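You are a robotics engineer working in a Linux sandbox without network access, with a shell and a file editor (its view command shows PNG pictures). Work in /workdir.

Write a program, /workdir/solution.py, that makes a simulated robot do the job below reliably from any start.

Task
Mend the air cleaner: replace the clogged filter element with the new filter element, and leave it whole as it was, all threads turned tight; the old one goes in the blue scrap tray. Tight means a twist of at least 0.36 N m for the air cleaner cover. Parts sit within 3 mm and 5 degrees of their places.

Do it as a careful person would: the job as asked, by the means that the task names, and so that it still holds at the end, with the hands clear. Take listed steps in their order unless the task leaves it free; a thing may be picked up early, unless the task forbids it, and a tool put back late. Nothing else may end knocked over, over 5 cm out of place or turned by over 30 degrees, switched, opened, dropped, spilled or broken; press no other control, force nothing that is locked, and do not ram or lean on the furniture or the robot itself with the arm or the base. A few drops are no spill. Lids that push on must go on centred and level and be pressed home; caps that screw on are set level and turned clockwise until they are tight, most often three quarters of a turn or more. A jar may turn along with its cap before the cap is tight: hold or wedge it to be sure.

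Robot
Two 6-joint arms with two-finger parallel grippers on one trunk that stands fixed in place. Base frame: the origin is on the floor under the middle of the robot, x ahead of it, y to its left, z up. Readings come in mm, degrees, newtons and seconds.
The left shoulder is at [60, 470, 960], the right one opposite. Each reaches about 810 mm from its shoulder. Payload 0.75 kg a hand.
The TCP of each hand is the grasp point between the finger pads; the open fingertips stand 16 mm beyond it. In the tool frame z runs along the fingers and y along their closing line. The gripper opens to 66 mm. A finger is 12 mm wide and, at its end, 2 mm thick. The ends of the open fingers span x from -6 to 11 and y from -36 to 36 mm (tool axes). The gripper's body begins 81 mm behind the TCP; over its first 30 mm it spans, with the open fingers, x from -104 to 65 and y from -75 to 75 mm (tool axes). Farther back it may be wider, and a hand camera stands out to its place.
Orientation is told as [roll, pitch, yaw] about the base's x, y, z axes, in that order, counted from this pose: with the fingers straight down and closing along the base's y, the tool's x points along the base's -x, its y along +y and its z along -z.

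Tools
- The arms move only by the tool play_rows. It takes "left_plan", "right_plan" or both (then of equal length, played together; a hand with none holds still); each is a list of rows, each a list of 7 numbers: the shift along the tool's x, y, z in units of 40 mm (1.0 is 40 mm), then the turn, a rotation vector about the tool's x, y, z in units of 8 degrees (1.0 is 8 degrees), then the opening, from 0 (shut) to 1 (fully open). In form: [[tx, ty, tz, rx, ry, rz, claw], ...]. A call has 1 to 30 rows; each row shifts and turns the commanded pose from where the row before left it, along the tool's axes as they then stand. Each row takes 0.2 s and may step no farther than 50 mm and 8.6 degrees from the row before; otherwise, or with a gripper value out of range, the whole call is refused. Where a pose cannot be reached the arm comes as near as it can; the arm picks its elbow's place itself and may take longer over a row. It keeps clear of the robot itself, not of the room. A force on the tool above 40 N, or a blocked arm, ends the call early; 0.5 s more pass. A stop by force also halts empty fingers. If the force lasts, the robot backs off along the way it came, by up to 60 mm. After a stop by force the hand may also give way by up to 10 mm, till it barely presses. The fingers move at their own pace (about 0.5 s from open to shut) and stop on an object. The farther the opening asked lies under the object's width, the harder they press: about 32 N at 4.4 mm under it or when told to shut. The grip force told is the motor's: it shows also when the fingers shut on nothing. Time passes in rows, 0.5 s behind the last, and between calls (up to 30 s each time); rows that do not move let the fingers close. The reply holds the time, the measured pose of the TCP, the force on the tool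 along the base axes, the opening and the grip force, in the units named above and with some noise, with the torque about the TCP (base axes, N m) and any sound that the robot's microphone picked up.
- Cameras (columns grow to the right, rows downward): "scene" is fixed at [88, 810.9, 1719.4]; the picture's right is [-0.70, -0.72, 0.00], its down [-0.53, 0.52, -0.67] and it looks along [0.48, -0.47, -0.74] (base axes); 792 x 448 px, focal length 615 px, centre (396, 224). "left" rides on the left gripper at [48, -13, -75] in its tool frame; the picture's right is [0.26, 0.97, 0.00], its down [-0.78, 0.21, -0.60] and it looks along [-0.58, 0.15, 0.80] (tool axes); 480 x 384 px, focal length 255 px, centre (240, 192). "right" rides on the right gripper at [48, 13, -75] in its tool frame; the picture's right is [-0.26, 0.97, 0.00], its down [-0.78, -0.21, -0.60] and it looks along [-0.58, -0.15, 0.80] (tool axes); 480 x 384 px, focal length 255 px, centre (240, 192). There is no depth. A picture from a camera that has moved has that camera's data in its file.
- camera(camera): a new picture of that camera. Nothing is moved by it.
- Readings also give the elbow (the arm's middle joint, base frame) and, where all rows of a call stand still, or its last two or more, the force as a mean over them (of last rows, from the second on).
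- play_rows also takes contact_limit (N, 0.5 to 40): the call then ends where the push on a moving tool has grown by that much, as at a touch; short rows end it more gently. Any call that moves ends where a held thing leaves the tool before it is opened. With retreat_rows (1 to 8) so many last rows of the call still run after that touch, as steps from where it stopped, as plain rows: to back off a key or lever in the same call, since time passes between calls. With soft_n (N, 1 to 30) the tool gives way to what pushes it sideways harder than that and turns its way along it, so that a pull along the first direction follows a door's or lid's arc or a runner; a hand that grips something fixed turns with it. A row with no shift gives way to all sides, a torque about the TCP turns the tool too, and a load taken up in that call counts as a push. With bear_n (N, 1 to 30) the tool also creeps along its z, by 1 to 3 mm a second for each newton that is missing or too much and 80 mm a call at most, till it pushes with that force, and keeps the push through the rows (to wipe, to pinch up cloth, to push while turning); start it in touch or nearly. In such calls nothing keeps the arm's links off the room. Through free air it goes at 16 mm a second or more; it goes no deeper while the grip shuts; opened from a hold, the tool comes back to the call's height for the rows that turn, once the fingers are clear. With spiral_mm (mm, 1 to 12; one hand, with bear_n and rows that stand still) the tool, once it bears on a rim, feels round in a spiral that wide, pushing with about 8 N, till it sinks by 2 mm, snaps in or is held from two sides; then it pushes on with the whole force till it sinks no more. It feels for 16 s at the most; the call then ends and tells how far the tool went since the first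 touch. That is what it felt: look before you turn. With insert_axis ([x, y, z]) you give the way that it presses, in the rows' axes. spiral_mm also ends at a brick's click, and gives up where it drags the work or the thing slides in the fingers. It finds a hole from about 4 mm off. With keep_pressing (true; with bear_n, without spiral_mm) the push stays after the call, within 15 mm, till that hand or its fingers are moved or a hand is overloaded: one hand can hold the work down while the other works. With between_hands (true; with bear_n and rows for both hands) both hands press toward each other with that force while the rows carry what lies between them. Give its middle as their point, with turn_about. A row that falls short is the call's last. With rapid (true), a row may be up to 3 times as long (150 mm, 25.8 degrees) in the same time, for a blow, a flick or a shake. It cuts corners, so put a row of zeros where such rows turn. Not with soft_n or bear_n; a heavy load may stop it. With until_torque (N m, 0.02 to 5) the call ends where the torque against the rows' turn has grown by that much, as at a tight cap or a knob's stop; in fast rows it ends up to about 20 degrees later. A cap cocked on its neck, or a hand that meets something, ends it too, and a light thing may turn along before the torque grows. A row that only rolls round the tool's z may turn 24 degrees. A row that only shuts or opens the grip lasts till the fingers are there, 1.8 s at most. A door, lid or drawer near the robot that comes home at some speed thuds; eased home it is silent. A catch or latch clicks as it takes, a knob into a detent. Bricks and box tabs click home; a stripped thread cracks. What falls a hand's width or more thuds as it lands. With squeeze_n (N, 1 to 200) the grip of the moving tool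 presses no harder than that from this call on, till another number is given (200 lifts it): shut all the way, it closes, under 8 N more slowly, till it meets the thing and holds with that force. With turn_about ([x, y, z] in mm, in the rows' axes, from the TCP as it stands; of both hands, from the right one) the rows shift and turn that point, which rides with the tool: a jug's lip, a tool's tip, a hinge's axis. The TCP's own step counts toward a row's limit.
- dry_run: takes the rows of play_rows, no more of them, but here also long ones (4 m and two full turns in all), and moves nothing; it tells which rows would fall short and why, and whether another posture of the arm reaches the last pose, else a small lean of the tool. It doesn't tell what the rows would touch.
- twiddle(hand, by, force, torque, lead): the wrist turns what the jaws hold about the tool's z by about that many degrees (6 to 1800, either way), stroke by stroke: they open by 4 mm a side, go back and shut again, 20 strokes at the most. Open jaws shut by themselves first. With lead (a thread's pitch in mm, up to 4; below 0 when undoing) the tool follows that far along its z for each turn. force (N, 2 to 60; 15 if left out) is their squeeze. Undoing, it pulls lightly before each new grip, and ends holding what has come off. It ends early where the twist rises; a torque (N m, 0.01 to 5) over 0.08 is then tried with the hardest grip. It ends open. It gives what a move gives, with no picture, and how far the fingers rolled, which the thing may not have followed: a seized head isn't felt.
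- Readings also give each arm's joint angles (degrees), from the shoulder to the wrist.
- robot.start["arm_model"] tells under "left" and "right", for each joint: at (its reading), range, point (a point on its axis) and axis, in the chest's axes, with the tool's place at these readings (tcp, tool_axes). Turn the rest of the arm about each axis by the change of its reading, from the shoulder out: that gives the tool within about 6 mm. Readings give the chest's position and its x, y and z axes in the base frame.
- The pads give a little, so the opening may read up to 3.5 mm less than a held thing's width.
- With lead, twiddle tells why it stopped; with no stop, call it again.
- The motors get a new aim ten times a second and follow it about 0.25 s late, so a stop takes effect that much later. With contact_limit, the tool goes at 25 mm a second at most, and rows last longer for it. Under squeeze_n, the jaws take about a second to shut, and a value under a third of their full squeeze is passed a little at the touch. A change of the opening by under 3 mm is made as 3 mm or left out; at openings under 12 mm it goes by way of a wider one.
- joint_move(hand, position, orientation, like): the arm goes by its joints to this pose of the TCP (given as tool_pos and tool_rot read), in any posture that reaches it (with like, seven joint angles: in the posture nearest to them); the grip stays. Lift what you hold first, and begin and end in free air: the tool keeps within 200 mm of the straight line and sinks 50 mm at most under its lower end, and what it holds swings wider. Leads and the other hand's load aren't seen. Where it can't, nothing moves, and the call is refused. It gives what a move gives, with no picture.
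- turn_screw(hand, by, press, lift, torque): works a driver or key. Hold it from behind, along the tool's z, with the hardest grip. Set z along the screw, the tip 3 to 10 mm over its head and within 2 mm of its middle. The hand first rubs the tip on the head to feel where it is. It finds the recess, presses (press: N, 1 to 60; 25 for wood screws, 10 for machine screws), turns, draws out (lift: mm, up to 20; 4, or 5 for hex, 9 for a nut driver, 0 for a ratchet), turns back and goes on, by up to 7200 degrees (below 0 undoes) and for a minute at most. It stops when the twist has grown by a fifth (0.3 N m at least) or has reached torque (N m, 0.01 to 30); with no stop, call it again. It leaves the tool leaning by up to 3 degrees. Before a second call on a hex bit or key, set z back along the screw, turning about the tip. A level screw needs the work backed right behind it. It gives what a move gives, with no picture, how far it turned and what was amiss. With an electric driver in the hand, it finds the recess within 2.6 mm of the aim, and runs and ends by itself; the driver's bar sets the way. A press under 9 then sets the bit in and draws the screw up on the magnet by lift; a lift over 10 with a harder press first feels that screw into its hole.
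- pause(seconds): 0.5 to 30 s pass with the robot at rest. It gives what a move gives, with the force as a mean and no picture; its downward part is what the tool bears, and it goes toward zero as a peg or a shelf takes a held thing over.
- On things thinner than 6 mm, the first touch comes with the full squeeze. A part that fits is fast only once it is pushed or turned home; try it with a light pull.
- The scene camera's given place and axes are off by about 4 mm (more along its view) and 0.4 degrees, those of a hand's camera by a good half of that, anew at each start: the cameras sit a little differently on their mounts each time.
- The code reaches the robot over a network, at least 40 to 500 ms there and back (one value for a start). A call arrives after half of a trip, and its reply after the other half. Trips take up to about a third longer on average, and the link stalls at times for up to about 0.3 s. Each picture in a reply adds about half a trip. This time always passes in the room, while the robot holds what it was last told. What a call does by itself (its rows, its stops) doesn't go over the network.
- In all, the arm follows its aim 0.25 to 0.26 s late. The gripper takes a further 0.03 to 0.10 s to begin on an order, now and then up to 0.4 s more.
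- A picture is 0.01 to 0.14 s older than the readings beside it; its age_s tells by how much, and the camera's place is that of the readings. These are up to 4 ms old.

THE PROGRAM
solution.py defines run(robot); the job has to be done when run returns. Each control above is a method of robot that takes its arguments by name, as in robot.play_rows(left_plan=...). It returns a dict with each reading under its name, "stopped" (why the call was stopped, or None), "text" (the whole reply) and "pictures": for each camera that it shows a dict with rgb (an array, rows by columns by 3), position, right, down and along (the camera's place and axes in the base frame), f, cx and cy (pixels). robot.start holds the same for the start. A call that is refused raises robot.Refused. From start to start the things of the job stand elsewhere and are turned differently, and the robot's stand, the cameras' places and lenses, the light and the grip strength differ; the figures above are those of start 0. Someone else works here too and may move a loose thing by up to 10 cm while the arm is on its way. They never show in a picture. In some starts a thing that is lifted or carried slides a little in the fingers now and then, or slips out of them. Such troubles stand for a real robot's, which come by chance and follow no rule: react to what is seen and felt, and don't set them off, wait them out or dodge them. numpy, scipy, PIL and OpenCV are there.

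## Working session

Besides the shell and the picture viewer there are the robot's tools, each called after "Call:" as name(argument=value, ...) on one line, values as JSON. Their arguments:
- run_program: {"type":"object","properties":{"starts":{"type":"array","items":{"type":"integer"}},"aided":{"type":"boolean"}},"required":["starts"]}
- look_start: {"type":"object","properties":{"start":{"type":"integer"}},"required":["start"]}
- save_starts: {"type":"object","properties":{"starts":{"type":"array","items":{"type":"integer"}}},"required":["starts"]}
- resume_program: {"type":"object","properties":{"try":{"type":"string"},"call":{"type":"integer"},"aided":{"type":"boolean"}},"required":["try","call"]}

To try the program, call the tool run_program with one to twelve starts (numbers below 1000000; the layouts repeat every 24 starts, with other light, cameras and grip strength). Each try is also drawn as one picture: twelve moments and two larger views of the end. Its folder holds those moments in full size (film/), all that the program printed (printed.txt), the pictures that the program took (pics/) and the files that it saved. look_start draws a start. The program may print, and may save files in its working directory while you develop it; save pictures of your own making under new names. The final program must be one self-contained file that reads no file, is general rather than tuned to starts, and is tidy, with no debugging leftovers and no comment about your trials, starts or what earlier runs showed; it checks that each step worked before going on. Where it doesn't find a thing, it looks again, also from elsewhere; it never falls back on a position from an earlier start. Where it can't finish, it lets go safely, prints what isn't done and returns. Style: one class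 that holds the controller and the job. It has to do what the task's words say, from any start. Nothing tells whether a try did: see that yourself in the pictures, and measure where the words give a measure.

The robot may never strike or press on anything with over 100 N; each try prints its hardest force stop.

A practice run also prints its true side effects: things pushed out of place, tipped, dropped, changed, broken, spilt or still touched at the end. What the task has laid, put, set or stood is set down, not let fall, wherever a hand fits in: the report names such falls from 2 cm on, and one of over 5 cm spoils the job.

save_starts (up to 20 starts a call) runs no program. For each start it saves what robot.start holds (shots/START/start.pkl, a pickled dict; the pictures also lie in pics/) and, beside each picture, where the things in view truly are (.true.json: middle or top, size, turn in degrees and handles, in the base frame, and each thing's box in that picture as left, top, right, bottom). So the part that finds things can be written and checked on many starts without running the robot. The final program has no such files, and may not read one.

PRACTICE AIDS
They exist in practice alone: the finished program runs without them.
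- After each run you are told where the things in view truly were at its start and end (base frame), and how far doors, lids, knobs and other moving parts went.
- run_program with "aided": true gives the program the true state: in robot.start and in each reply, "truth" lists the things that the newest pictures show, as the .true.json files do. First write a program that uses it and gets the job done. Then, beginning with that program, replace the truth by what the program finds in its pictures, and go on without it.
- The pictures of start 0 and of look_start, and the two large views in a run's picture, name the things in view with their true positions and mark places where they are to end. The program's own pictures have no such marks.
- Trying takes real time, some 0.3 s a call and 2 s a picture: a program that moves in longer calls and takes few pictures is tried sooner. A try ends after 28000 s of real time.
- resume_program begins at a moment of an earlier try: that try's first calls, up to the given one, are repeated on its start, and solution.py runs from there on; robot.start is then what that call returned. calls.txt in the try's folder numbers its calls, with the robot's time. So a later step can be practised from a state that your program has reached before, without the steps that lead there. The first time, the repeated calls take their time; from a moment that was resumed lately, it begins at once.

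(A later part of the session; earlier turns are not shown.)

```bash
cd /workdir/dev; cat parts/e_plan.py parts/f_find.py
```

```text
    # ------------------------------------------------------------------------------ planning

    def obstacles(self, ignore=()):
        """Upright columns as front, back, right, left, top and rounding; the first is soft."""
        rows = [(0, 2000, -2000, 2000, self.bench, 0), (-500, 190, -2000, 2000, 835, 0)]
        if self.seat is None:
            return np.array([(350, 2000, -2000, 2000, 1020, 0)] + rows, float)
        x, y, z = self.seat
        rows = [np.r_[np.add(box, [x, x, y, y, z]), 0] for box in [BACKDROP] + ENGINE] + rows
        rows.append((x, x, y, y, z + 4, 48))
        rows.append((x, x, y, y, z + STUD_TOP, 10))
        held = [arm.load for arm in self.arms]
        for thing in self.things:
            if thing.pose is not None and not any(thing is t for t in (*ignore, *held)):
                points = apply(thing.pose, self.hull(thing))
                x, y, _ = points.mean(0)
                radius = norm(points[:, :2] - [x, y], axis=1).max()
                rows.append((x, x, y, y, points[:, 2].max(), radius))
                if thing.name == self.cover.name:
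                    x, y, z = origin(thing.pose @ along(Z, 91))
                    rows.append((x, x, y, y, z, 24))
        return np.array(rows, float)

    def hand_points(self):
        """Points on the fingers, their rail, the camera, the bracket opposite and the wrist."""
        fingers = [np.linspace([2, 36 * side, 16], [x, y * side, -78], 6)
                   for side in (-1, 1) for x, y in ((30, 36), (-26, 36), (0, 75))]
        body = [grid(x, [-y, y], z) for x, y, z in (
            ([-26, 26], 77, [-76, -110]), ([-35, 35], 20, [-85, -125]), ([45, 66], 25, [-70, -95]),
            ([-104], 26, [-92]), ([-118], 26, [-120]), ([-68], 26, [-102, -140]))]
        wrist = [50 * self.spokes(6) - Z * depth for depth in (170, 230)]
        return np.concatenate(fingers + body + wrist)

    @staticmethod
    def gaps(points, obstacles):
        """For stacks of points, the least distance to each obstacle; negative inside it."""
        x, y, z = np.moveaxis(points.astype(np.float32), -1, 0)
        gaps = []
        for front, back, right, left, top, rounding in obstacles.astype(np.float32):
            dx, dy = np.maximum(front - x, x - back), np.maximum(right - y, y - left)
            aside = np.where((dx > 0) & (dy > 0), np.hypot(dx, dy), np.maximum(dx, dy)) - rounding
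            above = z - top
            gap = np.where((aside > 0) & (above > 0), np.hypot(aside, above),
                           np.maximum(aside, above))
            gaps.append(gap.min(-1))
        return np.stack(gaps, -1)

    def crowding(self, tools, points, ignore=()):
        """The cost of coming close to things, with points given in the tool's frame."""
        gaps = self.gaps(apply(tools, points), self.obstacles(ignore))
        cost = (np.maximum(36 - gaps, 0) / 10) ** 2
        return 0.3 * cost[..., 0] + np.sum(cost[..., 1:] + 200 * (gaps[..., 1:] < 2), -1)

    def effort(self, arm, tools, ignore=()):
        """The cost of tool poses: awkward joints, a stretched arm and crowding."""
        _, shoulder, _, twist, pitch, roll = np.moveaxis(self.inverse(arm, tools), -1, 0)
        span = norm(self.wrist(arm, tools), axis=-1)
        cost = np.abs(twist) / 40 + np.abs(roll) / 200 + (np.maximum(span - 565, 0) / 25) ** 2
        possible = ((span < REACH + 1) & (span > 210) & (shoulder > 13) & (np.abs(twist) < 80)
                    & (pitch > 15) & (pitch < 120) & (np.abs(roll) < 168))
        cost[~possible] = 1000
        cost[possible] += self.crowding(tools[possible], self.hand_points(), ignore)
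        return cost

    @staticmethod
    def stance(arm, point, lean, swing=0, roll=0):
        """The tool at a point, leaning away from the shoulder or in a direction swung from that."""
        away = point - arm.shoulder
        heading = np.degrees(np.arctan2(away[1], away[0])) + swing
        return pose(point) @ about(Z, heading) @ about(-Y, lean) @ DOWN @ about(Z, roll)

    def within_reach(self, arm, tool, pivot):
        """The tool's pose, tipped about a pivot toward the shoulder as little as will do."""
        axis = unit(np.cross(pivot - arm.shoulder, Z))
        tools = pose(pivot) @ about(axis, np.arange(0, 15, 0.25)) @ pose(-pivot) @ tool
        excess = np.maximum(norm(self.wrist(arm, tools), axis=-1) - REACH, 0)
        return tools[excess.argmin()]

    def travel(self, arm, goal):
        """Go to a pose by the least crowded of some raised paths, with the other arm away."""
        for other in self.arms:
            if other is not arm and norm(origin(other.goal) - origin(self.home(other))) > 60:
                self.route(other, self.home(other))
        self.route(arm, goal)

    def home(self, arm):
        return self.stance(arm, arm.shoulder + [230, 70 * arm.side, 150], 0)

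    def route(self, arm, goal):
        if arm.adrift:
            self.anchor(arm)
        points = self.hand_points()
        if arm.load:
            points = np.r_[points, apply(arm.grasp, self.hull(arm.load))]

        def cost(starts, ends, samples):
            path = self.forward(arm, np.linspace(*np.broadcast_arrays(starts, ends), samples))
            length = norm(np.diff(origin(path), axis=0), axis=-1).sum(0)
            return (length + 10) * (0.5 + self.crowding(path, points).mean(0))

        ends, corners = self.inverse(arm, np.array([arm.goal, goal])), []
        for end in (arm.goal, goal):
            detours = grid([0, 50], [0, 40, 90, 150, 220])
            inward = unit((arm.shoulder - origin(end)) * [1, 1, 0])
            shifts = np.r_[detours @ [inward, Z], [-60 * end[:3, 2], 60 * (Z - end[:3, 2])]]
            corners.append(np.clip(self.inverse(arm, pose(shifts) @ end), *JOINT_LIMITS))
        total = (cost(ends[0], corners[0], 8)[:, None] + cost(corners[1], ends[1], 8)
                 + cost(corners[0][:, None], corners[1], 20))
        first, second = np.unravel_index(total.argmin(), total.shape)
        vias = self.forward(arm, np.array([corners[0][first], corners[1][second]]))
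        arm.trim = np.zeros(6)
        self.drive(arm, [*vias, goal], 22 if arm.load else 34, rest=1)

    def look_at(self, arm, point, distance, lean=0, swing=0, roll=0):
        """A picture of a point, with the tool aimed at it as nearly in the given way as can be."""
        leans, swings, extras = grid(np.arange(0, 75, 5), np.arange(-60, 61, 15), [0, 30, 70]).T
        aim = np.outer(distance + extras, [-0.3, 0, 1]) + 25 * X
        tools = self.stance(arm, point, leans, swings, roll) @ pose(-aim)
        cost = (self.effort(arm, tools) + np.abs(leans - lean) / 10 + np.abs(swings - swing) / 20
                + extras / 30)
        if cost.min() > 100:
            return None
        self.travel(arm, tools[cost.argmin()])
        return self.photograph(arm)

    def plan(self, thing, rests, exact=False):
        """The best arm and grasp for taking a thing and standing it at one of some places."""
        leans, flips = grid(np.arange(0, 71, 7.5), [0, 180, -180]).T
        grasps = along(Z, thing.grip) @ about(-Y, leans) @ DOWN @ about(Z, flips)
        sides = spins = about(Z, np.arange(0, 360, 12))
        if thing is self.cover:
            sides = about(Z, [0, 180])
        elif thing.pose[2, 2] < 0.5:
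            sides = np.r_[spins, along(Z, thing.height) @ about(X, 180) @ spins]
        rests = (np.array(rests)[:, None] @ spins).reshape(-1, 4, 4)
        # Beyond a moderate lean the camera must be on top to see how the thing sits in the hand.
        handicap = (leans / 12 + 1.5 * (flips != 0)
                    + 100 * exact * (leans > np.where(flips, 46, 31)))
        plans = []
        for arm in self.arms:
            taking, leaving = (
                self.handling(arm, thing, tools, place)
                + 1000 * (self.inverse(arm, tools)[..., 5] * flips < 0)
                for tools, place in ((thing.pose @ sides[:, None] @ grasps, thing.pose),
                                     (rests[:, None] @ grasps, rests[0])))
            cost = taking.min(0) + leaving.min(0) + handicap
            best = cost.argmin()
            plans.append(Record(arm=arm, cost=cost[best], rest=rests[leaving[:, best].argmin()],
                                hold=sides[taking[:, best].argmin()] @ grasps[best],
                                grasp=inv(grasps[best])))
        return min(plans, key=lambda plan: plan.cost)

    def plan_cover(self):
        """How the nearer arm takes the cover by its wing."""
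        holds = along(Z, WING_GRIP) @ DOWN @ about(Z, [0, 180])
        cost = self.handling(self.near, self.cover, self.cover.pose @ holds, self.cover.pose)
        hold = holds[cost.argmin()]
        return Record(arm=self.near, cost=cost.min(), hold=hold, grasp=inv(hold))

    def plan_scrapping(self):
        return self.plan(self.old, [pose([*self.tray.pose[:2, 3], self.bench + 4])])

    def plan_fitting(self):
        return self.plan(self.new, [pose(self.seat + ELEMENT_SEAT * Z)], exact=True)

    def plan_relay(self, thing, planner):
        """How to stand a thing at a spot from which the planner can take it on."""
        place, plans = thing.pose, []
        for spot, cost in self.free_spots(thing, self.arms):
            plans.append(self.plan(thing, [spot]))
            thing.pose = spot
            plans[-1].cost = (plans[-1].cost + planner().cost + cost) / 2
            thing.pose = place
        return min(plans, key=lambda plan: plan.cost)

    def hindrance(self, spot):
        """How awkward the moves of the elements would be with the cover standing at a spot."""
        self.things.append(Record(**{**vars(self.cover), "pose": spot}))
        plans = self.plan_scrapping(), self.plan_fitting(), self.plan(self.new, [self.new.pose])
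        self.things.pop()
        return sum(min(plan.cost, 200) for plan in plans)

    def handling(self, arm, thing, tools, place):
        """The cost of taking or leaving a thing at a place with these tool poses."""
        cost = self.effort(arm, tools, [thing])
        hopeful = cost < 100
        lifted = along(Z, self.hover(place)) @ tools[hopeful]
        backed = tools[hopeful] @ along(-Z, 50)
        cost[hopeful] += (self.effort(arm, lifted, [thing]) + self.effort(arm, backed, [thing])) / 2
        return cost

    def on_seat(self, place):
        miss = origin(place) - self.seat
        return norm(miss[:2]) < 25 and abs(miss[2]) < 30

    def hover(self, place):
        """How high a thing is lifted straight up from a place to be clear of it."""
        return STUD_TOP + 13 if self.on_seat(place) else 50

    def free_spots(self, thing, arms):
        """Some bare places on the bench, well away from everything, and how good they are."""
        spots = grid(self.seat[0] + np.arange(-90, 81, 17), np.arange(-520, 521, 20), [self.bench])
        patch = spots[:, None] + np.r_[65 * self.spokes(12), 30 * self.spokes(6)]
        bare = np.zeros(patch.shape[:2], bool)
        for picture in self.pictures:
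            pixels = self.pixels(picture, apply(inv(self.eye(picture)), patch))
            bare |= self.sample(self.woody(picture.rgb) & (picture.blind == 0), pixels)
        others = self.obstacles([thing])
        gaps = self.gaps(spots[:, None], others[others[:, 4] > self.bench])
        distance = np.max([norm((spots - arm.shoulder)[:, :2], axis=1) for arm in arms], 0)
        cost = (np.sum((np.maximum(130 - gaps, 0) / 30) ** 2, 1) + 60 * (1 - bare.mean(1))
                + np.maximum(distance - 480, 0) / 20 + norm(spots - self.seat, axis=1) / 100)
        chosen, limit = [], cost.min() + 8 * len(arms)
        while len(chosen) < 8 and cost.min() < limit:
            chosen.append((pose(spots[cost.argmin()]), cost.min()))
            cost[norm(spots - origin(chosen[-1][0]), axis=1) < 60] = np.inf
        return chosen

    # ------------------------------------------------------------------- finding and measuring

    def is_like(self, fit, thing):
        """Whether a fitted element has the colours of this one: the new one is the yellower."""
        held = any(thing is arm.load for arm in self.arms)
        if held or thing is self.cover or thing is self.tray:
            return True
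        mask = np.zeros_like(fit.picture.blind)
        self.blot(fit.picture, mask, apply(fit.seen, self.hull(thing)), 0)
        rgb = fit.picture.rgb[mask > fit.picture.blind]
        fit.yellow = np.percentile(np.log(rgb[:, 1] / rgb[:, 2]), 75)
        return (fit.yellow > 0.43) == (thing is self.new)

    def scan(self, picture, thing, around=None):
        """Search a picture for a thing, standing or lying, near a point or all over the bench."""
        step = 10 if thing is self.tray else 5
        places = grid(np.arange(190, 720, step), np.arange(-620, 620, step), [self.bench])
        if around is not None:
            places = places[norm((places - around)[:, :2], axis=1) < 150]
        upright, raised = about(Z, thing.yaws), places + SEAT_HEIGHT * Z
        if self.seat is None:
            ways = [(raised, upright)]
        else:
            ways = [(places, upright)]
            if thing is not self.tray:
                ways.append((raised[norm(raised - self.seat, axis=1) < 45], upright))
            if thing is self.old or thing is self.new:
                ways.append((places + thing.radius * Z,
                             about(Z, np.arange(0, 180, 12)) @ about(Y, 90)))
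        for places, turns in ways:
            fit = len(places) and self.spot(picture, thing, places, turns, 0.9 * step)
            if not fit:
                continue
            sight = origin(fit.pose) - origin(self.eye(picture))
            miss = places[0, 2] - fit.pose[2, 3]
            if abs(miss) < 15 + 0.04 * norm(sight):
                if norm(sight) > 350:
                    fit.pose[:3, 3] += sight * miss / sight[2]
                return fit
        return None

    def survey(self):
        """New pictures of the bench, from the fixed camera and then from both hands."""
        yield self.photograph()
        for arm in self.arms:
            for x, y, swing in ((370, 280, 0), (380, 80, 0), (480, 150, 30), (300, 150, -30),
                                (450, -50, 0), (350, 480, 0)):
                picture = self.look_at(arm, np.array([x, y * arm.side, self.bench]), 340, 20, swing)
                if picture:
                    yield picture
        self.travel(self.arms[0], self.home(self.arms[0]))
        yield self.photograph()

    def glimpses(self, thing):
        """Poses at which the thing seems to be, in one new picture after the other."""
        for picture in self.survey():
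            self.pictures.append(picture)
            fit = self.scan(picture, thing)
            if fit:
                yield fit.pose
        raise RuntimeError(f"the {thing.name} is nowhere to be seen")

    def locate(self, thing):
        """Note roughly where a thing is, from the pictures so far or else from new ones."""
        fit = next(filter(None, (self.scan(picture, thing) for picture in self.pictures)), None)
        thing.pose = fit.pose if fit else next(self.glimpses(thing))

    @staticmethod
    def levelled(place, height=0.0):
        """The upright pose with the same heading and the same point at a height on its axis."""
        heading = np.degrees(np.arctan2(place[1, 0], place[0, 0]))
        return pose(origin(place @ along(Z, height)) - height * Z, heading * Z)

    def observe(self, arm, thing, picture=None):
        """Look closely for a thing where it is thought to be, and note where it is."""
        picture = picture or self.photograph(arm)
        span = np.arange(-12, 13, 4)
        places = origin(thing.pose) + grid(span, span, [-8, 0, 8])
        turns = about(Z, thing.yaws) @ pose(turn=turn_of(thing.pose))
        fit = self.spot(picture, thing, places, turns, lean_doubt=4)
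        if not fit or fit.match < 0.75:
            fit = self.best([fit, self.scan(picture, thing, origin(thing.pose))])
        thing.lost = not fit
        if fit:
            alike = fit.pose @ about(Z, np.arange(0, 360, thing.symmetry))
            fit.pose = alike[np.argmax(alike[:, :3, 0] @ thing.pose[:3, 0])]
            # Seen from above, a top's place is much surer than a slight lean.
            upright = fit.pose[2, 2] > np.cos(np.radians(10))
            thing.pose = self.levelled(fit.pose, thing.height) if upright else fit.pose
        return fit

    def check_hold(self, arm):
        """See how the held thing sits in the fingers, in which it may have slid or tipped."""
        picture, thing = self.photograph(arm), arm.load
        tool = self.tool(arm)
        span = np.arange(-15, 16, 3)
        places = apply(tool, grid(span, [0], span))
        fits = []
        for tips in ([0], np.arange(-32, 33, 8)):
            for tip in tips:
                held = about(Y, tip) @ arm.grasp
                turn = pose(turn=turn_of(tool @ held))
                fits.append(self.spot(picture, thing, places + tool[:3, :3] @ origin(held),
                                      turn[None], 3, lean_doubt=5))
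            fit = self.best(fits)
            if fit and fit.match > 0.75:
                break
        if fit:
            arm.grasp = inv(tool) @ fit.pose
        return fit

    def tray_moved(self, arm):
        """Whether the picture past the load has wood where the tray was, or blue beside that."""
        picture = self.photograph(arm)
        view = inv(self.eye(picture)) @ self.tray.pose
        inner, outer = np.zeros((2, *picture.blind.shape), np.uint8)
        for mask, margin in ((inner, -22), (outer, 18)):
            corners = grid([-1, 1], [-1, 1], [0, 1]) * [74 + margin, 59 + margin, 30]
            self.blot(picture, mask, apply(view, corners), 0)
        around = np.zeros_like(inner)
        self.blot(picture, around, apply(view, grid([-125, 125], [-110, 110], [0])), 0)
        shown = self.blind_spots(picture, self.tray) == 0
        blue, wood = shown & (self.tint(picture, BLUE) > 0.2), shown & self.woody(picture.rgb)
        amiss = np.sum(wood & (inner > 0)) + np.sum(blue & (around > outer))
        return amiss > 400 + 0.05 * np.sum(blue & (outer > 0))

    def inspect(self, thing):
        """Measure a thing from close by: where it was last, or else wherever it is glimpsed."""
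        for guess in chain([thing.pose], self.glimpses(thing)):
            thing.pose = guess
            middle = origin(guess @ along(Z, thing.height / 2))
            for arm in sorted(self.arms, key=lambda arm: norm(arm.shoulder - middle)):
                picture = self.look_at(arm, middle, 90 + 1.6 * thing.radius, 15)
                if picture and self.observe(arm, thing, picture):
                    return

    def note_sighting(self, fit):
        """Fit the arms' errors and the seat's place anew, with one more view of the cover."""
        keep = np.eye(6)
        keep[3:, 3:] -= np.outer(fit.seen[:3, 2], fit.seen[:3, 2])
        spread = keep @ fit.spread @ keep + np.diag([0.3 ** 2] * 3 + [0.25 ** 2] * 3)
        fit.weight = inv(np.linalg.cholesky(spread))
        self.sightings.append(fit)

        def misfit(values):
            errors, seat = values[:24].reshape(2, 12), values[24:]
            misses = [(errors / DOUBT).ravel()]
            for arm, own in zip(self.arms, errors):
                fits = [fit for fit in self.sightings if fit.picture.arm is arm]
                if fits:
                    joints = np.array([fit.picture.joints for fit in fits])
                    seen = np.array([fit.seen for fit in fits])
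                    expected = inv(self.hand_eye(arm, joints, own)) @ pose(seat)
                    miss = np.c_[origin(expected) - origin(seen),
                                 np.degrees(np.cross(seen[:, :3, 2], expected[:, :3, 2]))]
                    misses += [fit.weight @ row for fit, row in zip(fits, miss)]
            return np.concatenate(misses)

        values = np.concatenate([arm.errors for arm in self.arms] + [self.seat])
        result = least_squares(misfit, values, loss="soft_l1", f_scale=2, max_nfev=40)
        values, self.misfit = result.x, result.fun
        for arm, errors in zip(self.arms, values[:24].reshape(2, 12)):
            arm.goal = self.forward(arm, self.inverse(arm, arm.goal) + (errors - arm.errors)[:6])
            arm.errors = errors
        self.seat = values[24:]
        self.bench = self.seat[2] - SEAT_HEIGHT
        self.cover.pose = self.levelled(self.eye(fit.picture) @ fit.seen)
        self.cover.pose[:3, 3] = self.seat

    def calibrate(self, arm):
        """Learn an arm's errors from views of the cover while that is still screwed down."""
        views = [(130, 20, 0, 0), (85, 35, 30 * arm.side, 0), (85, 35, -45 * arm.side, 0),
                 (75, 0, 0, 110), (75, 0, 0, -110), (60, 0, 0, 0),
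                 (110, 25, 0, 60), (110, 25, 0, -60), (160, 10, 0, 0)]
        for distance, lean, swing, roll in views:
            if sum(fit.picture.arm is arm for fit in self.sightings) >= 6:
                return
            picture = self.look_at(arm, self.seat + 66 * Z, distance, lean, swing, roll)
            fit = picture and self.observe(arm, self.cover, picture)
            if fit:
                self.pictures.append(picture)
                self.note_sighting(fit)
        if sum(fit.picture.arm is arm for fit in self.sightings) < 4:
            raise RuntimeError(f"the {arm.name} hand had too few good views of the cover")
```

```bash
cd /workdir/dev; cat debug.py build.sh sum.sh ed.py; ls ../runs | tail -30
```

```text
# ---- development logging (not in the final program)
import pickle, traceback, time
np.set_printoptions(precision=1, suppress=True, linewidth=220)
class Debug(AirCleanerJob):
    def __init__(s, robot):
        s.out = open('out.txt', 'w'); s.n = 0; s.ctx = []; s.k = 0
        super().__init__(robot)
    def say(s, *a): print(*a, file=s.out, flush=True)
    def rel(s, p): return p - (s.seat if s.seat is not None else 0)
    def play(s, arm, commands, **o):
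        import inspect
        why = '/'.join(f.function for f in inspect.stack(0)[1:7] if f.function not in ('drive', 'guide', 'inner', 'run', 'route', '<module>', 'attempt'))[:36]
        r = super().play(arm, commands, **o); s.n += (len(commands) + 29) // 30
        R = s.readings; t = s.tool(arm); h = arm.name
        txt = [l for l in R['text'].split('\n') if not l.startswith(('left_', 'right_', 'clock', 'chest', 'stops so far')) and 'joints allow' not in l]
        lag = offset(arm.command, s.reading(arm))
        if norm(lag[:2]) > 18 or abs(lag[2]) > 28 or norm(lag[3:]) > 9 or (r and 'short by' in r and len(commands) > 1):
            s.say('LAG', lag, 'rows', len(commands), 'joints', R[h + '_joint angles'], repr(R['text'][-300:]))
            if not hasattr(s, 'lagged'):
                s.lagged = 1
                for j in s.inverse(arm, np.array(commands)): s.say('    ', j)
        s.say(' ', s.n, h[0], why, 't%.0f' % R['clock'], s.rel(origin(t)), 'err', -offset(arm.goal, t), 'trim', arm.trim[:3], 'j7 %.0f' % s.inverse(arm, t)[5], 'F', R[h + '_wrist_force'], 'Tz', R[h + '_wrist_torque'][2], 'w', s.width(arm), R[h + '_finger_force'], *txt)
        return r
    def photograph(s, arm=None):
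        p = super().photograph(arm); s.n += 1; p.n = s.n; return p
    def spot(s, picture, thing, *a, **k):
        f = super().spot(picture, thing, *a, **k)
        n = getattr(picture, 'n', 0)
        if f: s.say('SEE', n, thing.name, s.rel(origin(f.pose)), 'top', s.rel(origin(f.pose @ along(Z, thing.height))), 'tilt', np.degrees(f.pose[:2, 2]), 'yaw %.0f' % np.degrees(np.arctan2(f.pose[1, 0], f.pose[0, 0])), 'm %.2f s %.2f n %d y %.2f' % (f.match, f.shown, f.count, getattr(f, 'yellow', 0)), 'sd', np.sqrt(np.diag(f.spread)))
        else: s.say('SEE', n, thing.name, 'none')
        s.k += 1
        rec = dict(picture=Record(**{k: v for k, v in vars(picture).items() if k not in ('arm', 'rgb')}), hand=picture.arm and picture.arm.name, eye=s.eye(picture), thing=thing.name, args=a, kw=k, seen=f and f.seen, blind=s.blind_spots(picture, thing), n=n)
        if len(a[0]) < 5000: pickle.dump(rec, open('spot%03d.pkl' % s.k, 'wb'))
        return f
    def note_sighting(s, fit):
        super().note_sighting(fit)
        s.say('CAL', s.seat, fit.picture.arm.name, fit.picture.arm.errors, 'rms %.2f max %.1f' % (np.sqrt(np.mean(s.misfit[24:] ** 2)), np.abs(s.misfit[24:]).max()))
    def plan(s, thing, *a, **k):
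        p = super().plan(thing, *a, **k)
        if len(s.things) == 4: s.say('PLAN', thing.name, p.arm.name, 'cost %.1f lean %.0f' % (p.cost, np.degrees(np.arcsin(-p.grasp[0, 2]))), 'from', s.rel(origin(thing.pose)), 'to', s.rel(origin(p.rest)))
        return p
    def check_hold(s, arm):
        g = arm.grasp; f = super().check_hold(arm); s.say('HOLD', bool(f), origin(inv(arm.grasp)), 'change', offset(arm.grasp, g)); return f
    def anchor(s, arm):
        super().anchor(arm); s.n += 1; s.say('ANCHOR', s.n)
    def tray_moved(s, arm):
        r = super().tray_moved(arm); s.say('TRAY moved', r, s.n); return r
    def recover(s):
        s.say('STEP', s.steps[0].__name__); return super().recover()
    def lower(s, arm, rest, *a, **k):
        super().lower(arm, rest, *a, **k); s.say('TOUCH %.1f' % (origin(s.tool(arm) @ arm.grasp)[2] - rest[2, 3]))


def run(robot):
    job = Debug(robot)
    try:
        job.run()
    except Exception:
        job.say(traceback.format_exc()); print(traceback.format_exc()[-600:])
#!/bin/sh
cd /workdir; cat dev/parts/[a-z]_*.py > solution.py
[ "$1" = final ] || cat dev/debug.py >> solution.py
python -m py_compile solution.py && wc -l solution.py
#!/bin/sh
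for r in "$@"; do echo "== $r"; grep -E "^(PLAN|STEP|TRAY moved True|LAG|TOUCH|HOLD)" $r/out.txt | sed -E 's/ from \[.*//; s/^LAG (\[[^]]*\]).*/LAG \1/; s/ +/ /g; s/ element//; s/HOLD True/H/; s/change/d/' | tr '\n' ';' | cut -c1-1500; echo; done
import glob
def sub(old,new,count=1):
    hits=[p for p in sorted(glob.glob('/workdir/dev/parts/[a-z]_*.py'))+['/workdir/dev/debug.py'] if old in open(p).read()]
    assert len(hits)==1,(hits,old)
    s=open(hits[0]).read(); assert count==0 or s.count(old)==count,(s.count(old),old)
    open(hits[0],'w').write(s.replace(old,new))
def fn(name,new):
    "replace a whole method"
    import re
    hits=[p for p in sorted(glob.glob('/workdir/dev/parts/[a-z]_*.py')) if f'    def {name}(' in open(p).read()]
    assert len(hits)==1,(hits,name)
    s=open(hits[0]).read()
    m=re.search(r'(    @staticmethod\n)?    def %s\(.*?(?=^    def |^    @|^    # ---|^\ndef |\Z)'%name,s,re.S|re.M)
    open(hits[0],'w').write(s[:m.start()]+(new.strip('\n')+'\n\n' if new else '')+s[m.end():])
012_start19
012_start2
012_start22
012_start4
013_start4
014_start4
015_start12
015_start19
015_start2
015_start22
016_start10
016_start16
016_start17
016_start19
016_start2
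016_start22
016_start3
016_start6
017_start24
017_start25
017_start28
017_start29
017_start31
017_start32
017_start33
017_start35
017_start37
017_start38
017_start39
017_start42
```

```bash
cd /workdir/runs; cat 017_start29/printed.txt | head -30; grep -n "shut" 017_start29/out.txt | cut -c1-220; echo; for s in 31 37; do cat 017_start$s/printed.txt | head; done
```

```text
Setback: the cover could not be gripped.
Done: the new element is in, the cover tight, the old element in the tray.
55:  41 l shut/grip_wing/unscrew/take_cover_of t104 [-0.3  0.2 89.3] err [-0.3  0.2 -1.9  0.3  0.5 -0.1] trim [-0.6  1.3 -3.8] j7 37 F [-4.5, 5.6, 0.5] Tz -0.05 w 20.6 33.2
62:  48 l shut/grip_wing/unscrew/take_cover_of t113 [-0.1 -0.4 93.2] err [-0.1 -0.4 -1.1  0.2  0.3  0.3] trim [ 0.2 -0.8  6.6] j7 36 F [5.7, -8.0, 0.6] Tz 0.02 w 11.0 32.9
70:  56 l shut/grip_wing/unscrew/take_cover_of t127 [-0.3  0.3 92.7] err [-0.3  0.3  1.3  0.1  0.2 -0.1] trim [-2.5 -0.2  6.6] j7 91 F [-3.9, 5.5, -1.9] Tz -0.01 w 11.0 33.0
78:  64 l shut/grip_wing/unscrew/take_cover_of t141 [ 0.4  0.6 93.2] err [ 0.4  0.6  0.1 -0.  -0.2 -0. ] trim [-0.6 -1.   2.6] j7 91 F [0.2, -0.9, 3.8] Tz 0.02 w 11.0 32.8
87:  73 l shut/grip_wing/unscrew/take_cover_of t157 [ 0.1  0.5 93.5] err [ 0.1  0.5  1.1  0.2  0.  -0.2] trim [ 0.9 -0.1  4.3] j7 91 F [-8.2, 9.0, -0.2] Tz 0.04 w 11.0 32.8
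93:  79 l shut/grip_wing/unscrew/take_cover_of t169 [ 0.1  0.7 91. ] err [ 0.1  0.7 -1.9  0.2  0.   0. ] trim [0.4 0.2 2. ] j7 91 F [-3.3, 4.1, -1.0] Tz -0.03 w 20.6 32.8
97:  83 l shut/grip_wing/unscrew/take_cover_of t174 [ 0.4  0.6 95.6] err [ 0.4  0.6 -0.5  0.   0.1 -0.1] trim [ 0.3 -0.3  2. ] j7 91 F [1.1, -2.6, 3.3] Tz 0.02 w 11.0 33.2
103:  89 l shut/grip_wing/unscrew/take_cover_of t186 [-0.   0.5 92.6] err [-0.   0.5 -0.8 -0.   0.1 -0.3] trim [ 0.3 -0.3  2. ] j7 91 F [1.7, -4.9, 2.7] Tz -0.01 w 20.6 33.1
108:  94 l shut/grip_wing/unscrew/take_cover_of t193 [ 0.2  0.6 98.1] err [0.2 0.6 1.4 0.2 0.  0.1] trim [ 0.3 -1.4  4.2] j7 91 F [-9.3, 12.7, -1.2] Tz -0.01 w 11.0 33.2
115:  101 l shut/grip_wing/unscrew/take_cover_of t207 [-0.2  0.5 95.1] err [-0.2  0.5  1.3  0.2  0.1  0.1] trim [-0.5 -0.   2.1] j7 90 F [2.9, -2.2, 2.3] Tz 0.02 w 11.0 32.6
121:  107 l shut/grip_wing/unscrew/take_cover_of t218 [-0.3  0.4 95.6] err [-0.3  0.4  1.1  0.   0.1 -0.3] trim [-0.4  0.1  0.5] j7 91 F [2.1, -5.0, 5.2] Tz 0.04 w 11.0 32.6
131:  117 l shut/grip_wing/unscrew/take_cover_of t236 [ 0.3  0.6 95.9] err [ 0.3  0.6  0.8 -0.  -0.   0.2] trim [-0.7 -0.4  2.1] j7 89 F [-1.9, 2.9, 0.6] Tz -0.01 w 11.0 33.1
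182:  164 l shut/pick/scrap_old_element t311 [-0.8  1.4 40.5] err [-0.9  1.2 -3.6  0.4  0.3 -0.2] trim [-2.7  0.8 -5.2] j7 -66 F [-7.3, 10.8, -0.3] Tz 0.04 w 56.3 13.3
240:  218 r shut/pick/fit_new_element t395 [ -52.8 -241.3  -69.2] err [ 0.4  0.2 -0.9 -0.2 -0.1 -0.3] trim [ 3.2  0.6 -2.7] j7 -2 F [-3.3, -3.4, 1.5] Tz 0.05 w 57.4 12.0
296:  271 l shut/pick/put_cover_on t477 [-56.1 343.6 -24. ] err [-0.1  0.5 -0.3  0.   0.1  0.1] trim [-3.1  2.6 -2.5] j7 5 F [1.8, -0.7, 2.0] Tz 0.05 w 20.6 33.2
317:  292 l shut/pick/put_cover_on t506 [-56.3 343.7 -25. ] err [-1.   0.3 -1.4  0.1  0.1 -0.3] trim [-3.5  1.7 -1.3] j7 5 F [1.2, -0.1, 0.0] Tz 0.0 w 20.6 32.7
336:  311 l shut/pick/put_cover_on t534 [-56.6 343.7 -24.4] err [-0.8  0.1 -0.4  0.1 -0.  -0.1] trim [-2.7  2.4 -1.4] j7 5 F [-1.6, 0.9, 2.4] Tz 0.0 w 20.6 33.3
359:  334 l shut/pick/put_cover_on t566 [-56.9 343.7 -25.7] err [-1.   0.1 -1.7  0.3  0.1  0.1] trim [-3.1  1.3 -0.9] j7 4 F [-1.5, 1.0, 1.0] Tz 0.0 w 20.6 33.4
378:  353 l shut/pick/put_cover_on t594 [-57.  343.7 -24.2] err [-1.  -0.  -0.2  0.   0.1 -0.1] trim [-2.9  2.7 -0.7] j7 5 F [1.8, -0.6, 1.8] Tz 0.02 w 20.6 33.2
396:  371 l shut/pick/put_cover_on t620 [-56.  343.5 -25.3] err [-0.4  0.6 -1.3  0.   0.  -0.1] trim [-2.8  2.7 -2.1] j7 -5 F [-3.2, 1.2, 2.9] Tz 0.02 w 20.6 33.4
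416:  390 l shut/pick/put_cover_on t648 [-56.1 342.5 -24.6] err [-0.4 -0.4 -0.8 -0.1  0.3 -0.1] trim [-1.5  1.7 -1.5] j7 -5 F [1.9, -1.1, 2.6] Tz 0.0 w 20.6 32.9
434:  408 l shut/pick/put_cover_on t674 [-55.7 342.2 -24.2] err [ 0.3  0.3 -1.   0.   0.1 -0.1] trim [-3.2  2.5 -1.7] j7 -6 F [-0.4, -0.2, 3.4] Tz 0.04 w 20.6 32.6
453:  427 l shut/pick/put_cover_on t701 [-56.8 342.9 -23. ] err [-0.1  0.2  0.3 -0.  -0.1 -0.2] trim [-4.1  1.9 -0.6] j7 -14 F [-1.5, 0.6, 2.2] Tz -0.01 w 11.0 32.6
495:  466 l shut/grip_wing/screw_down/put_cover_ t764 [ 0.6  0.5 96.4] err [0.6 0.5 1.6 0.2 0.  0.2] trim [-0.9 -1.8 -1.1] j7 -91 F [-2.6, 3.1, 4.8] Tz -0.03 w 11.0 33.0
507:  478 l shut/grip_wing/screw_down/put_cover_ t786 [ 0.2  0.7 95.7] err [ 0.2  0.7  1.4 -0.1  0.1  0.2] trim [-0.4 -0.7 12.7] j7 -91 F [0.6, -0.1, -4.0] Tz -0.01 w 11.0 32.9
514:  485 l shut/grip_wing/screw_down/put_cover_ t802 [-0.3  0.2 92.5] err [-0.3  0.2 -0.6 -0.1  0.   0.1] trim [-0.4 -0.   7.5] j7 -91 F [3.2, -4.3, -0.4] Tz -0.04 w 20.6 32.9
518:  489 l shut/grip_wing/screw_down/put_cover_ t808 [-0.7  0.5 97.3] err [-0.7  0.5  0.5 -0.2  0.1  0.3] trim [-0.1 -0.2  7.5] j7 -91 F [-4.5, 3.9, -0.4] Tz 0.02 w 11.0 33.2
527:  498 l shut/grip_wing/screw_down/put_cover_ t826 [ 0.2  0.6 93.9] err [ 0.2  0.6 -0.1 -0.  -0.   0.1] trim [-1.2  0.1 -1.6] j7 -91 F [-8.1, 9.7, 0.3] Tz -0.02 w 11.0 32.7
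533:  504 l shut/grip_wing/screw_down/put_cover_ t840 [ 0.3  1.  91.9] err [ 0.3  1.  -1.2  0.1 -0.   0.2] trim [-0.4 -0.1 -1.6] j7 -91 F [2.6, -4.3, 3.4] Tz 0.03 w 20.6 33.5
537:  508 l shut/grip_wing/screw_down/put_cover_ t846 [-0.3  0.1 96. ] err [-0.3  0.1 -0.  -0.   0.2  0.3] trim [-0.6 -0.8 -1.6] j7 -91 F [-1.6, 4.5, 3.6] Tz 0.01 w 11.0 33.4
543:  514 l shut/grip_wing/screw_down/put_cover_ t861 [-0.3  0.4 90.5] err [-0.3  0.4 -1.7  0.2  0.1  0.1] trim [-1.2 -0.9 -1.6] j7 -91 F [-5.3, 7.2, 0.1] Tz -0.02 w 20.6 33.1
548:  519 l shut/grip_wing/screw_down/put_cover_ t867 [-0.2  0.5 93.9] err [-0.2  0.5 -1.4  0.2  0.2  0.5] trim [-0.9 -1.4  1. ] j7 -92 F [-9.2, 13.1, -1.2] Tz -0.04 w 11.0 33.1
555:  526 l shut/grip_wing/screw_down/put_cover_ t883 [-0.5  0.1 90.4] err [-0.5  0.1 -1.3  0.2  0.1  0.2] trim [-0.3  0.3  1. ] j7 -91 F [-2.4, 3.3, -0.7] Tz 0.02 w 20.6 33.4
560:  531 l shut/grip_wing/screw_down/put_cover_ t890 [-0.7  0.1 92.6] err [-0.7  0.1 -2.2  0.1  0.2 -0.1] trim [ 0.7 -0.5  3.2] j7 -91 F [-3.4, 4.0, 0.0] Tz 0.01 w 11.0 33.0

Setback: the clogged element slipped out of the left hand.
Done: the new element is in, the cover tight, the old element in the tray.
Setback: the cover slipped out of the left hand.
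Setback: the cover slipped out of the left hand.
Done: the new element is in, the cover tight, the old element in the tray.
```

```bash
cd /workdir/runs; for r in 016_* 017_*; do echo "$r $(grep -E '^  [0-9]+ . shut/(pick|grip_wing)' $r/out.txt | sed -E 's/.* shut\/([a-z_]+)\/([a-z_]+).* \[ *([-0-9.]+) +([-0-9.]+) +([-0-9.]+) *\] err \[ *([-0-9.]+) +([-0-9.]+) +([-0-9.]+).* w ([0-9.]+) .*/\1:\8:\9/' | sed 's/grip_wing/g/' | tr '\n' ' ')"; done
```

```text
016_start10 g:-1.2:11.2 g:-1.6:11.2 g:-1.2:11.2 g:-1.2:11.2 g:-1.9:11.2 g:1.:11.2 g:-1.3:11.2 g:1.:11.2 pick:-2.2:56.8 pick:-1.7:57.1 pick:-1.4:11.2 g:0.3:11.2 g:-0.2:11.2 g:1.1:11.2 g:3.1:11.2 g:2.8:11.2 g:1.1:11.2 g:-1.:11.2 
016_start16 g:0.1:11.2 g:1.7:11.2 g:-0.4:11.2 g:-0.:11.2 g:0.:11.2 g:-4.5:20.6 g:0.9:11.2 g:-0.7:11.2 g:-1.4:11.2 pick:0.5:57.0 pick:-0.2:56.3 pick:-1.1:11.2 g:0.8:11.2 g:-1.5:11.2 g:3.6:11.2 g:-1.9:11.2 g:0.6:11.2 g:1.:11.2 g:-1.2:11.2 g:1.1:11.2 
016_start17 g:-0.9:11.2 g:-2.3:11.2 g:1.1:11.2 g:1.4:11.2 g:-1.4:11.2 g:-0.1:11.2 g:1.2:11.2 g:1.6:11.2 g:1.3:11.2 pick:-1.4:56.0 pick:-0.9:56.3 pick:0.4:11.2 g:1.2:11.2 g:-1.7:11.2 g:-1.5:11.2 g:-1.2:11.2 g:-0.4:11.2 g:-2.6:11.2 g:-1.3:11.2 
016_start19 g:4.:11.2 g:-0.9:11.2 g:-0.:11.2 g:-2.1:20.7 g:-0.1:11.2 g:-0.4:11.2 g:0.:11.2 g:-1.6:11.2 g:-1.5:11.2 pick:-0.1:56.9 pick:-3.4:56.8 pick:-0.3:11.2 g:0.8:11.2 g:0.:11.2 g:-1.:11.2 g:-0.3:11.2 g:0.3:11.2 g:1.7:11.2 g:-1.:11.2 
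016_start2 g:-1.5:11.0 g:-2.4:20.6 g:-1.2:11.0 g:-0.7:11.0 g:-0.9:11.0 g:0.5:11.0 g:0.7:11.0 g:1.5:11.0 g:0.5:11.0 pick:1.8:57.2 pick:2.2:55.6 pick:0.4:11.0 g:1.6:11.0 g:1.7:11.0 g:0.4:11.0 g:0.6:11.0 g:0.6:11.0 g:0.4:11.0 g:0.9:11.0 g:0.8:11.0 
016_start22 g:0.9:11.1 g:-1.1:11.1 g:0.:11.1 g:-1.4:11.1 g:-0.9:11.1 g:-0.5:11.1 g:0.2:11.1 g:-1.6:11.1 g:1.4:11.1 pick:1.8:55.8 pick:0.6:56.1 pick:-0.7:56.7 pick:-1.8:11.1 g:-1.8:11.1 g:-1.4:11.1 g:-1.9:11.1 g:-1.3:11.1 g:-0.9:11.1 g:-1.2:11.1 g:0.4:11.1 g:0.1:11.1 
016_start3 g:-0.6:11.3 g:-1.:11.3 g:4.1:11.3 g:1.3:11.1 g:0.6:11.3 g:0.6:11.3 g:1.6:11.1 g:0.2:11.3 g:0.4:11.3 pick:-0.9:56.5 pick:1.2:57.1 pick:-1.2:11.1 g:-0.2:11.1 g:1.9:11.1 g:-0.9:11.1 g:1.5:11.1 g:2.3:11.1 g:1.5:11.1 g:-0.4:11.1 g:1.5:11.1 
016_start6 g:0.1:11.0 g:-2.7:20.7 g:-1.8:11.0 g:-1.4:11.3 g:-0.7:11.0 g:0.2:11.0 g:1.:11.3 g:1.4:11.0 g:1.6:11.0 g:0.5:11.0 pick:1.8:56.8 pick:-0.5:56.4 pick:-0.4:11.0 g:-0.6:11.0 g:-1.9:11.0 g:-1.:11.0 g:-0.7:11.0 g:0.2:11.0 g:1.:11.0 g:1.6:11.0 
017_start24 g:-4.:20.8 g:-2.:11.2 g:0.9:11.2 g:3.2:11.2 g:-0.1:11.2 g:-0.4:11.2 g:-0.8:11.2 g:-1.:11.2 g:0.9:11.2 g:-0.1:11.2 pick:-1.:56.2 pick:1.8:55.9 pick:-1.5:57.2 pick:0.2:11.2 g:0.5:11.2 g:-1.1:11.2 g:-0.:11.2 g:1.9:11.2 g:-0.9:11.2 g:1.8:11.2 g:0.6:11.2 
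017_start25 g:-5.2:20.8 g:0.4:11.2 g:2.5:11.2 g:1.7:11.2 g:1.9:11.2 g:1.8:11.2 g:-0.1:11.2 g:0.8:11.2 g:1.:11.2 g:-0.2:11.2 pick:-1.1:56.3 pick:-0.7:57.0 pick:-0.:11.2 g:1.:11.2 g:1.:11.2 g:-2.5:11.2 g:-2.1:11.2 g:-1.5:11.2 g:-3.1:11.2 g:0.6:11.2 
017_start28 g:-5.:20.7 g:1.6:11.1 g:1.:11.1 g:2.6:11.1 g:0.5:11.1 g:2.:11.1 g:0.2:11.1 g:-3.:20.7 g:1.2:11.1 g:0.1:11.1 g:2.4:11.1 pick:-0.6:56.2 pick:0.6:55.9 pick:-1.:11.1 g:2.8:11.1 g:0.5:11.1 g:5.1:11.1 g:-2.:11.1 g:1.3:11.1 g:0.8:11.1 g:0.9:11.1 
017_start29 g:-1.9:20.6 g:-1.1:11.0 g:1.3:11.0 g:0.1:11.0 g:1.1:11.0 g:-1.9:20.6 g:-0.5:11.0 g:-0.8:20.6 g:1.4:11.0 g:1.3:11.0 g:1.1:11.0 g:0.8:11.0 pick:-3.6:56.3 pick:-0.9:57.4 pick:-0.3:20.6 pick:-1.4:20.6 pick:-0.4:20.6 pick:-1.7:20.6 pick:-0.2:20.6 pick:-1.3:20.6 pick:-0.8:20.6 pick:-1.:20.6 pick:0.3:11.0 g:1.6:11.0 g:1.4:11.0 g:-0.6:20.6 g:0.5:11.0 g:-0.1:11.0 g:-1.2:20.6 g:-0.:11.0 g:-1.7:20.6 g:-1.4:11.0 g:-1.3:20.6 g:-2.2:11.0 
017_start31 g:-0.5:11.0 g:-2.5:11.0 g:-1.1:11.0 g:-1.8:11.0 g:-1.6:11.0 g:-1.5:11.0 g:-0.9:11.0 g:-1.1:11.0 g:-0.6:11.0 pick:0.6:56.2 pick:-0.5:56.5 pick:-1.1:57.2 pick:-1.:11.0 g:1.6:11.0 g:-0.2:11.0 g:-0.3:11.0 g:-0.9:11.0 g:0.9:11.0 g:1.7:11.0 g:2.1:11.0 
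017_start32 g:-1.2:11.2 g:1.:11.2 g:1.6:11.2 g:2.1:11.2 g:2.2:11.2 g:1.4:11.2 g:1.4:11.2 g:-0.9:11.2 g:0.7:11.2 pick:-1.7:56.4 pick:0.7:57.1 pick:-0.3:11.2 g:0.9:11.2 g:-1.5:11.2 g:2.:11.2 g:1.6:11.2 g:2.:11.2 g:2.1:11.2 g:0.3:11.2 
017_start33 g:0.3:11.3 g:2.6:11.3 g:-0.:11.3 g:-0.2:11.3 g:-0.1:11.3 g:-0.4:11.3 g:2.2:11.3 g:-0.6:11.3 g:-1.3:20.8 g:-1.3:11.3 pick:-1.5:56.4 pick:0.5:57.2 pick:-0.2:11.3 g:-5.1:20.9 g:-2.:11.3 g:0.5:11.3 g:2.:11.3 g:2.2:11.3 g:0.9:11.3 g:-0.7:11.3 g:-1.1:11.3 g:0.3:11.3 
017_start35 g:-0.7:11.2 g:0.6:11.2 g:0.4:11.2 g:0.3:11.2 g:0.9:11.2 g:-1.7:11.2 g:-2.1:11.2 g:-2.1:11.2 g:1.:11.2 pick:-1.5:56.3 pick:-0.1:56.3 pick:-0.1:11.2 g:1.3:11.2 g:-1.3:11.2 g:2.6:11.2 g:1.9:11.2 g:-1.5:11.2 g:1.4:11.2 g:-0.2:11.2 
017_start37 g:0.6:11.2 g:-1.4:11.2 g:-1.4:11.2 g:-1.3:11.2 g:-1.7:11.2 g:-1.:11.2 g:-1.1:11.2 g:-0.6:11.2 g:-1.7:11.2 g:0.:11.2 g:0.6:11.2 pick:0.1:56.4 pick:0.1:56.2 pick:-3.1:11.2 g:-0.3:11.2 g:-1.3:11.2 g:-1.4:11.2 g:-1.4:11.2 g:-1.2:11.2 g:-0.9:11.2 g:-0.7:11.2 
017_start38 g:-1.3:11.3 g:-2.4:11.3 g:-2.:11.3 g:0.9:11.3 g:-0.5:11.3 g:-0.8:11.3 g:-1.8:11.3 g:0.9:11.3 g:2.5:11.3 g:1.1:11.3 pick:-1.7:57.2 pick:-0.5:56.5 pick:-0.3:11.3 g:0.1:11.3 g:1.2:11.3 g:-2.1:11.3 g:-1.7:11.3 g:-2.1:11.3 g:-0.6:11.3 g:-1.6:11.3 
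017_start39 g:-4.:20.8 g:-2.5:11.2 g:-0.2:11.2 g:2.8:11.2 g:1.7:11.2 g:-0.1:11.2 g:-0.3:11.2 g:-1.9:11.2 g:-1.3:11.2 g:-1.3:11.2 pick:0.4:56.4 pick:0.:57.1 pick:0.8:11.2 g:1.3:11.2 g:1.3:11.2 g:0.9:11.2 g:1.4:11.2 g:-0.4:11.2 g:-1.2:11.2 g:-2.3:11.2 
017_start42 g:-1.:20.5 g:-1.:11.2 g:0.7:11.2 g:2.6:11.2 g:0.2:11.2 g:-1.6:20.8 g:1.5:11.2 g:-2.6:20.8 g:0.6:11.2 g:-2.4:20.8 g:1.:11.2 g:0.1:11.2 g:0.5:11.2 pick:0.5:54.8 pick:0.1:56.4 pick:-2.4:20.8 pick:-1.1:20.8 pick:0.5:11.2 g:0.7:11.2 g:-2.3:20.8 g:-1.:11.2 g:-3.:20.8 g:-0.4:11.2 g:1.8:11.2 g:0.:11.2 g:-1.7:20.8 g:-1.5:11.2 g:-0.9:20.8 g:1.6:11.2 
```

```bash
cd /workdir/runs; for r in 016_* 017_*; do echo "$r $(grep -E '^  [0-9]+ . roll/(pull_tight|screw_down)' $r/out.txt | tail -14 | sed -E 's/.* roll\/([a-z])[a-z_]+\/.* j7 ([-0-9]+) .* Tz ([-0-9.]+) w ([0-9.]+) ([0-9.]+).*/\1\2:\3:\4/' | tr '\n' ' ') G $(grep -E 'pull_tight' $r/out.txt | tail -1 | sed -E 's/.* w ([0-9.]+) ([0-9.]+).*/\2/')"; done
```

```text
016_start10 s-87:0.02:66.0 s92:0.07:11.2 s-88:0.03:66.0 s91:0.07:11.2 s-88:0.05:66.0 s91:0.06:11.2 s-88:-0.04:66.0 s90:-0.02:11.2 p90:0.3:11.2 p91:0.36:11.2 p93:0.53:11.2 p94:0.51:11.2 p96:0.62:11.6 p98:0.66:11.9  G 32.1
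016_start16 s-86:0.01:65.8 s93:0.09:11.2 s-86:-0.01:65.5 s93:0.07:11.2 s-86:-0.01:66.1 s93:0.11:11.2 s-86:-0.01:65.8 s-74:-0.17:11.2 p-74:0.11:11.2 p-73:0.4:11.2 p-72:0.48:11.2 p-71:0.61:11.5 p-69:0.64:11.9 p-67:0.68:12.2  G 32.6
016_start17 s90:0.06:11.2 s-89:-0.04:66.1 s90:0.05:11.2 s-89:0.0:65.8 s90:0.09:11.2 s-89:-0.05:66.1 s89:-0.01:11.2 p89:0.29:11.2 p91:0.41:11.2 p92:0.54:11.2 p94:0.54:11.2 p95:0.54:11.5 p97:0.62:12.0 p99:0.69:12.3  G 31.9
016_start19 s-86:0.0:66.0 s93:0.07:11.2 s-86:0.0:66.0 s91:-0.01:11.3 p91:0.3:11.3 p92:0.4:11.3 p93:0.51:11.4 p96:0.46:11.8 p97:0.49:12.1 p99:0.55:12.6 p101:0.59:13.0 p103:0.59:13.5 p105:0.65:13.8 p107:0.68:14.3  G 26.9
016_start2 s-92:0.02:66.0 s87:0.07:11.0 s-92:0.03:66.0 s86:0.15:11.0 s-92:0.02:66.0 s-89:-0.34:11.2 p-89:-0.04:11.0 p-88:0.15:11.0 p-87:0.41:11.2 p-86:0.53:11.2 p-85:0.57:11.6 p-83:0.65:12.0 p-81:0.62:12.4 p-79:0.69:12.8  G 32.9
016_start22 s87:0.1:11.1 s-92:-0.02:66.0 s87:0.16:11.1 s-92:0.04:66.0 s-87:-0.17:11.4 p-87:0.11:11.1 p-87:0.35:11.4 p-86:0.48:11.4 p-84:0.52:11.7 p-82:0.55:12.0 p-80:0.56:12.6 p-78:0.59:12.9 p-77:0.63:13.5 p-75:0.69:13.8  G 25.6
016_start3 s-90:0.04:65.7 s-89:-0.17:11.3 p-89:0.16:11.1 p-88:0.3:11.3 p-87:0.45:11.3 p-85:0.46:11.8 p-83:0.5:12.2 p-81:0.54:12.6 p-80:0.55:13.0 p-78:0.58:13.4 p-76:0.59:14.1 p-74:0.65:14.5 s-57:0.41:18.5 p-57:0.66:18.3  G 25.2
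016_start6 s91:0.0:11.0 s-88:-0.08:66.0 s92:0.05:11.0 s-88:0.01:66.0 s91:0.04:11.0 s-88:-0.05:66.0 s91:0.04:11.0 s-88:0.01:66.0 s90:0.03:11.0 p90:0.24:11.0 p91:0.41:11.3 p92:0.51:11.3 p94:0.63:11.3 p95:0.69:11.5  G 33.0
017_start24 s90:0.08:11.2 s-89:-0.01:66.0 s90:0.12:11.2 s-89:-0.03:66.0 s90:0.09:11.2 s-89:-0.01:66.0 s54:-0.5:11.2 p54:-0.17:11.2 p54:0.02:11.2 p55:0.18:11.2 p56:0.37:11.2 p57:0.49:11.2 p59:0.55:11.7 p61:0.67:12.0  G 33.3
017_start25 s-91:0.03:65.9 s88:0.1:11.2 s-91:0.01:65.9 s88:0.09:11.2 s-91:-0.04:65.9 s37:-0.13:11.2 p37:0.16:11.2 p38:0.34:11.2 p39:0.54:11.5 p41:0.55:11.5 p42:0.62:12.2 p44:0.6:12.5 p46:0.63:12.8 p48:0.68:13.4  G 30.3
017_start28 s-87:0.0:65.9 s92:0.1:11.1 s-87:0.03:65.9 s92:0.12:11.1 s-87:0.02:65.9 s92:0.05:11.1 s-87:-0.02:65.9 s50:-0.29:11.1 p50:-0.05:11.1 p51:0.19:11.1 p52:0.41:11.1 p53:0.54:11.5 p54:0.63:11.5 p56:0.66:11.8  G 32.8
017_start29 s89:0.07:11.0 s-90:-0.01:65.8 s89:0.07:11.0 s-90:-0.01:66.1 s89:0.08:11.0 s-90:0.0:66.1 s39:-0.22:11.0 p39:0.08:11.0 p40:0.26:11.0 p41:0.43:11.3 p42:0.57:11.3 p44:0.6:11.6 p45:0.64:12.2 p47:0.67:12.5  G 32.6
017_start31 s-89:-0.03:65.8 s90:0.07:11.0 s-89:0.02:66.0 s90:0.08:11.0 s-89:-0.01:65.8 s90:0.15:11.0 s-89:0.0:66.0 s40:-0.15:11.0 p40:0.1:11.0 p41:0.4:11.2 p42:0.52:11.2 p44:0.6:11.2 p45:0.64:11.5 p47:0.67:11.8  G 33.0
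017_start32 s-92:0.02:66.0 s86:0.12:11.2 s-92:0.0:66.0 s86:0.03:11.2 s-93:0.0:66.0 s54:-0.14:11.2 p54:0.14:11.2 p55:0.32:11.2 p56:0.49:11.2 p57:0.54:11.6 p59:0.58:11.9 p61:0.63:12.6 p63:0.63:12.9 p65:0.71:13.6  G 28.7
017_start33 s40:0.0:11.4 p40:0.29:11.3 p41:0.49:11.4 p43:0.46:11.8 p45:0.48:12.3 p47:0.52:12.7 p48:0.54:13.3 p50:0.56:13.7 p52:0.59:14.0 p54:0.6:14.6 p56:0.64:15.1 s70:0.39:18.9 p70:0.65:18.7 p70:0.97:18.7  G 22.8
017_start35 s89:0.07:11.2 s-89:-0.03:66.1 s89:0.08:11.2 s-90:0.03:65.9 s90:0.08:11.2 s-89:-0.03:65.9 s39:-0.28:11.2 p39:0.04:11.2 p40:0.27:11.2 p41:0.48:11.2 p42:0.54:11.3 p44:0.62:11.7 p45:0.62:12.2 p47:0.67:12.6  G 33.2
017_start37 s89:0.06:11.2 s-90:0.03:65.8 s89:0.08:11.2 s-90:0.01:66.0 s49:-0.41:11.2 p49:-0.18:11.2 p50:0.08:11.2 p50:0.26:11.2 p51:0.39:11.2 p53:0.57:11.2 p54:0.61:11.7 p56:0.62:12.2 p58:0.61:12.5 p60:0.68:13.0  G 33.5
017_start38 s-91:-0.01:66.1 s88:0.04:11.3 s-91:-0.01:66.1 s49:0.04:11.5 p49:0.31:11.3 p50:0.47:11.5 p52:0.48:12.1 p54:0.42:12.4 p56:0.5:13.0 p58:0.54:13.3 p59:0.65:13.9 p61:0.63:14.2 p63:0.65:14.9 p64:0.7:15.5  G 22.9
017_start39 s-87:0.0:66.0 s91:0.09:11.2 s-88:-0.03:66.0 s39:-0.12:11.2 p39:0.14:11.2 p40:0.3:11.2 p41:0.46:11.4 p43:0.49:11.8 p45:0.51:12.3 p46:0.59:12.6 p48:0.58:13.2 p50:0.63:13.7 p52:0.63:13.9 p54:0.66:14.5  G 26.4
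017_start42 s-90:0.01:66.0 s89:0.12:11.2 s-90:0.0:66.0 s89:0.08:11.2 s-90:-0.02:66.0 s89:0.07:11.2 s-90:0.01:66.0 s89:0.09:11.2 s-90:-0.02:66.0 s40:-0.15:11.2 p39:0.05:11.2 p40:0.32:11.2 p41:0.51:11.2 p42:0.66:11.6  G 33.4
```

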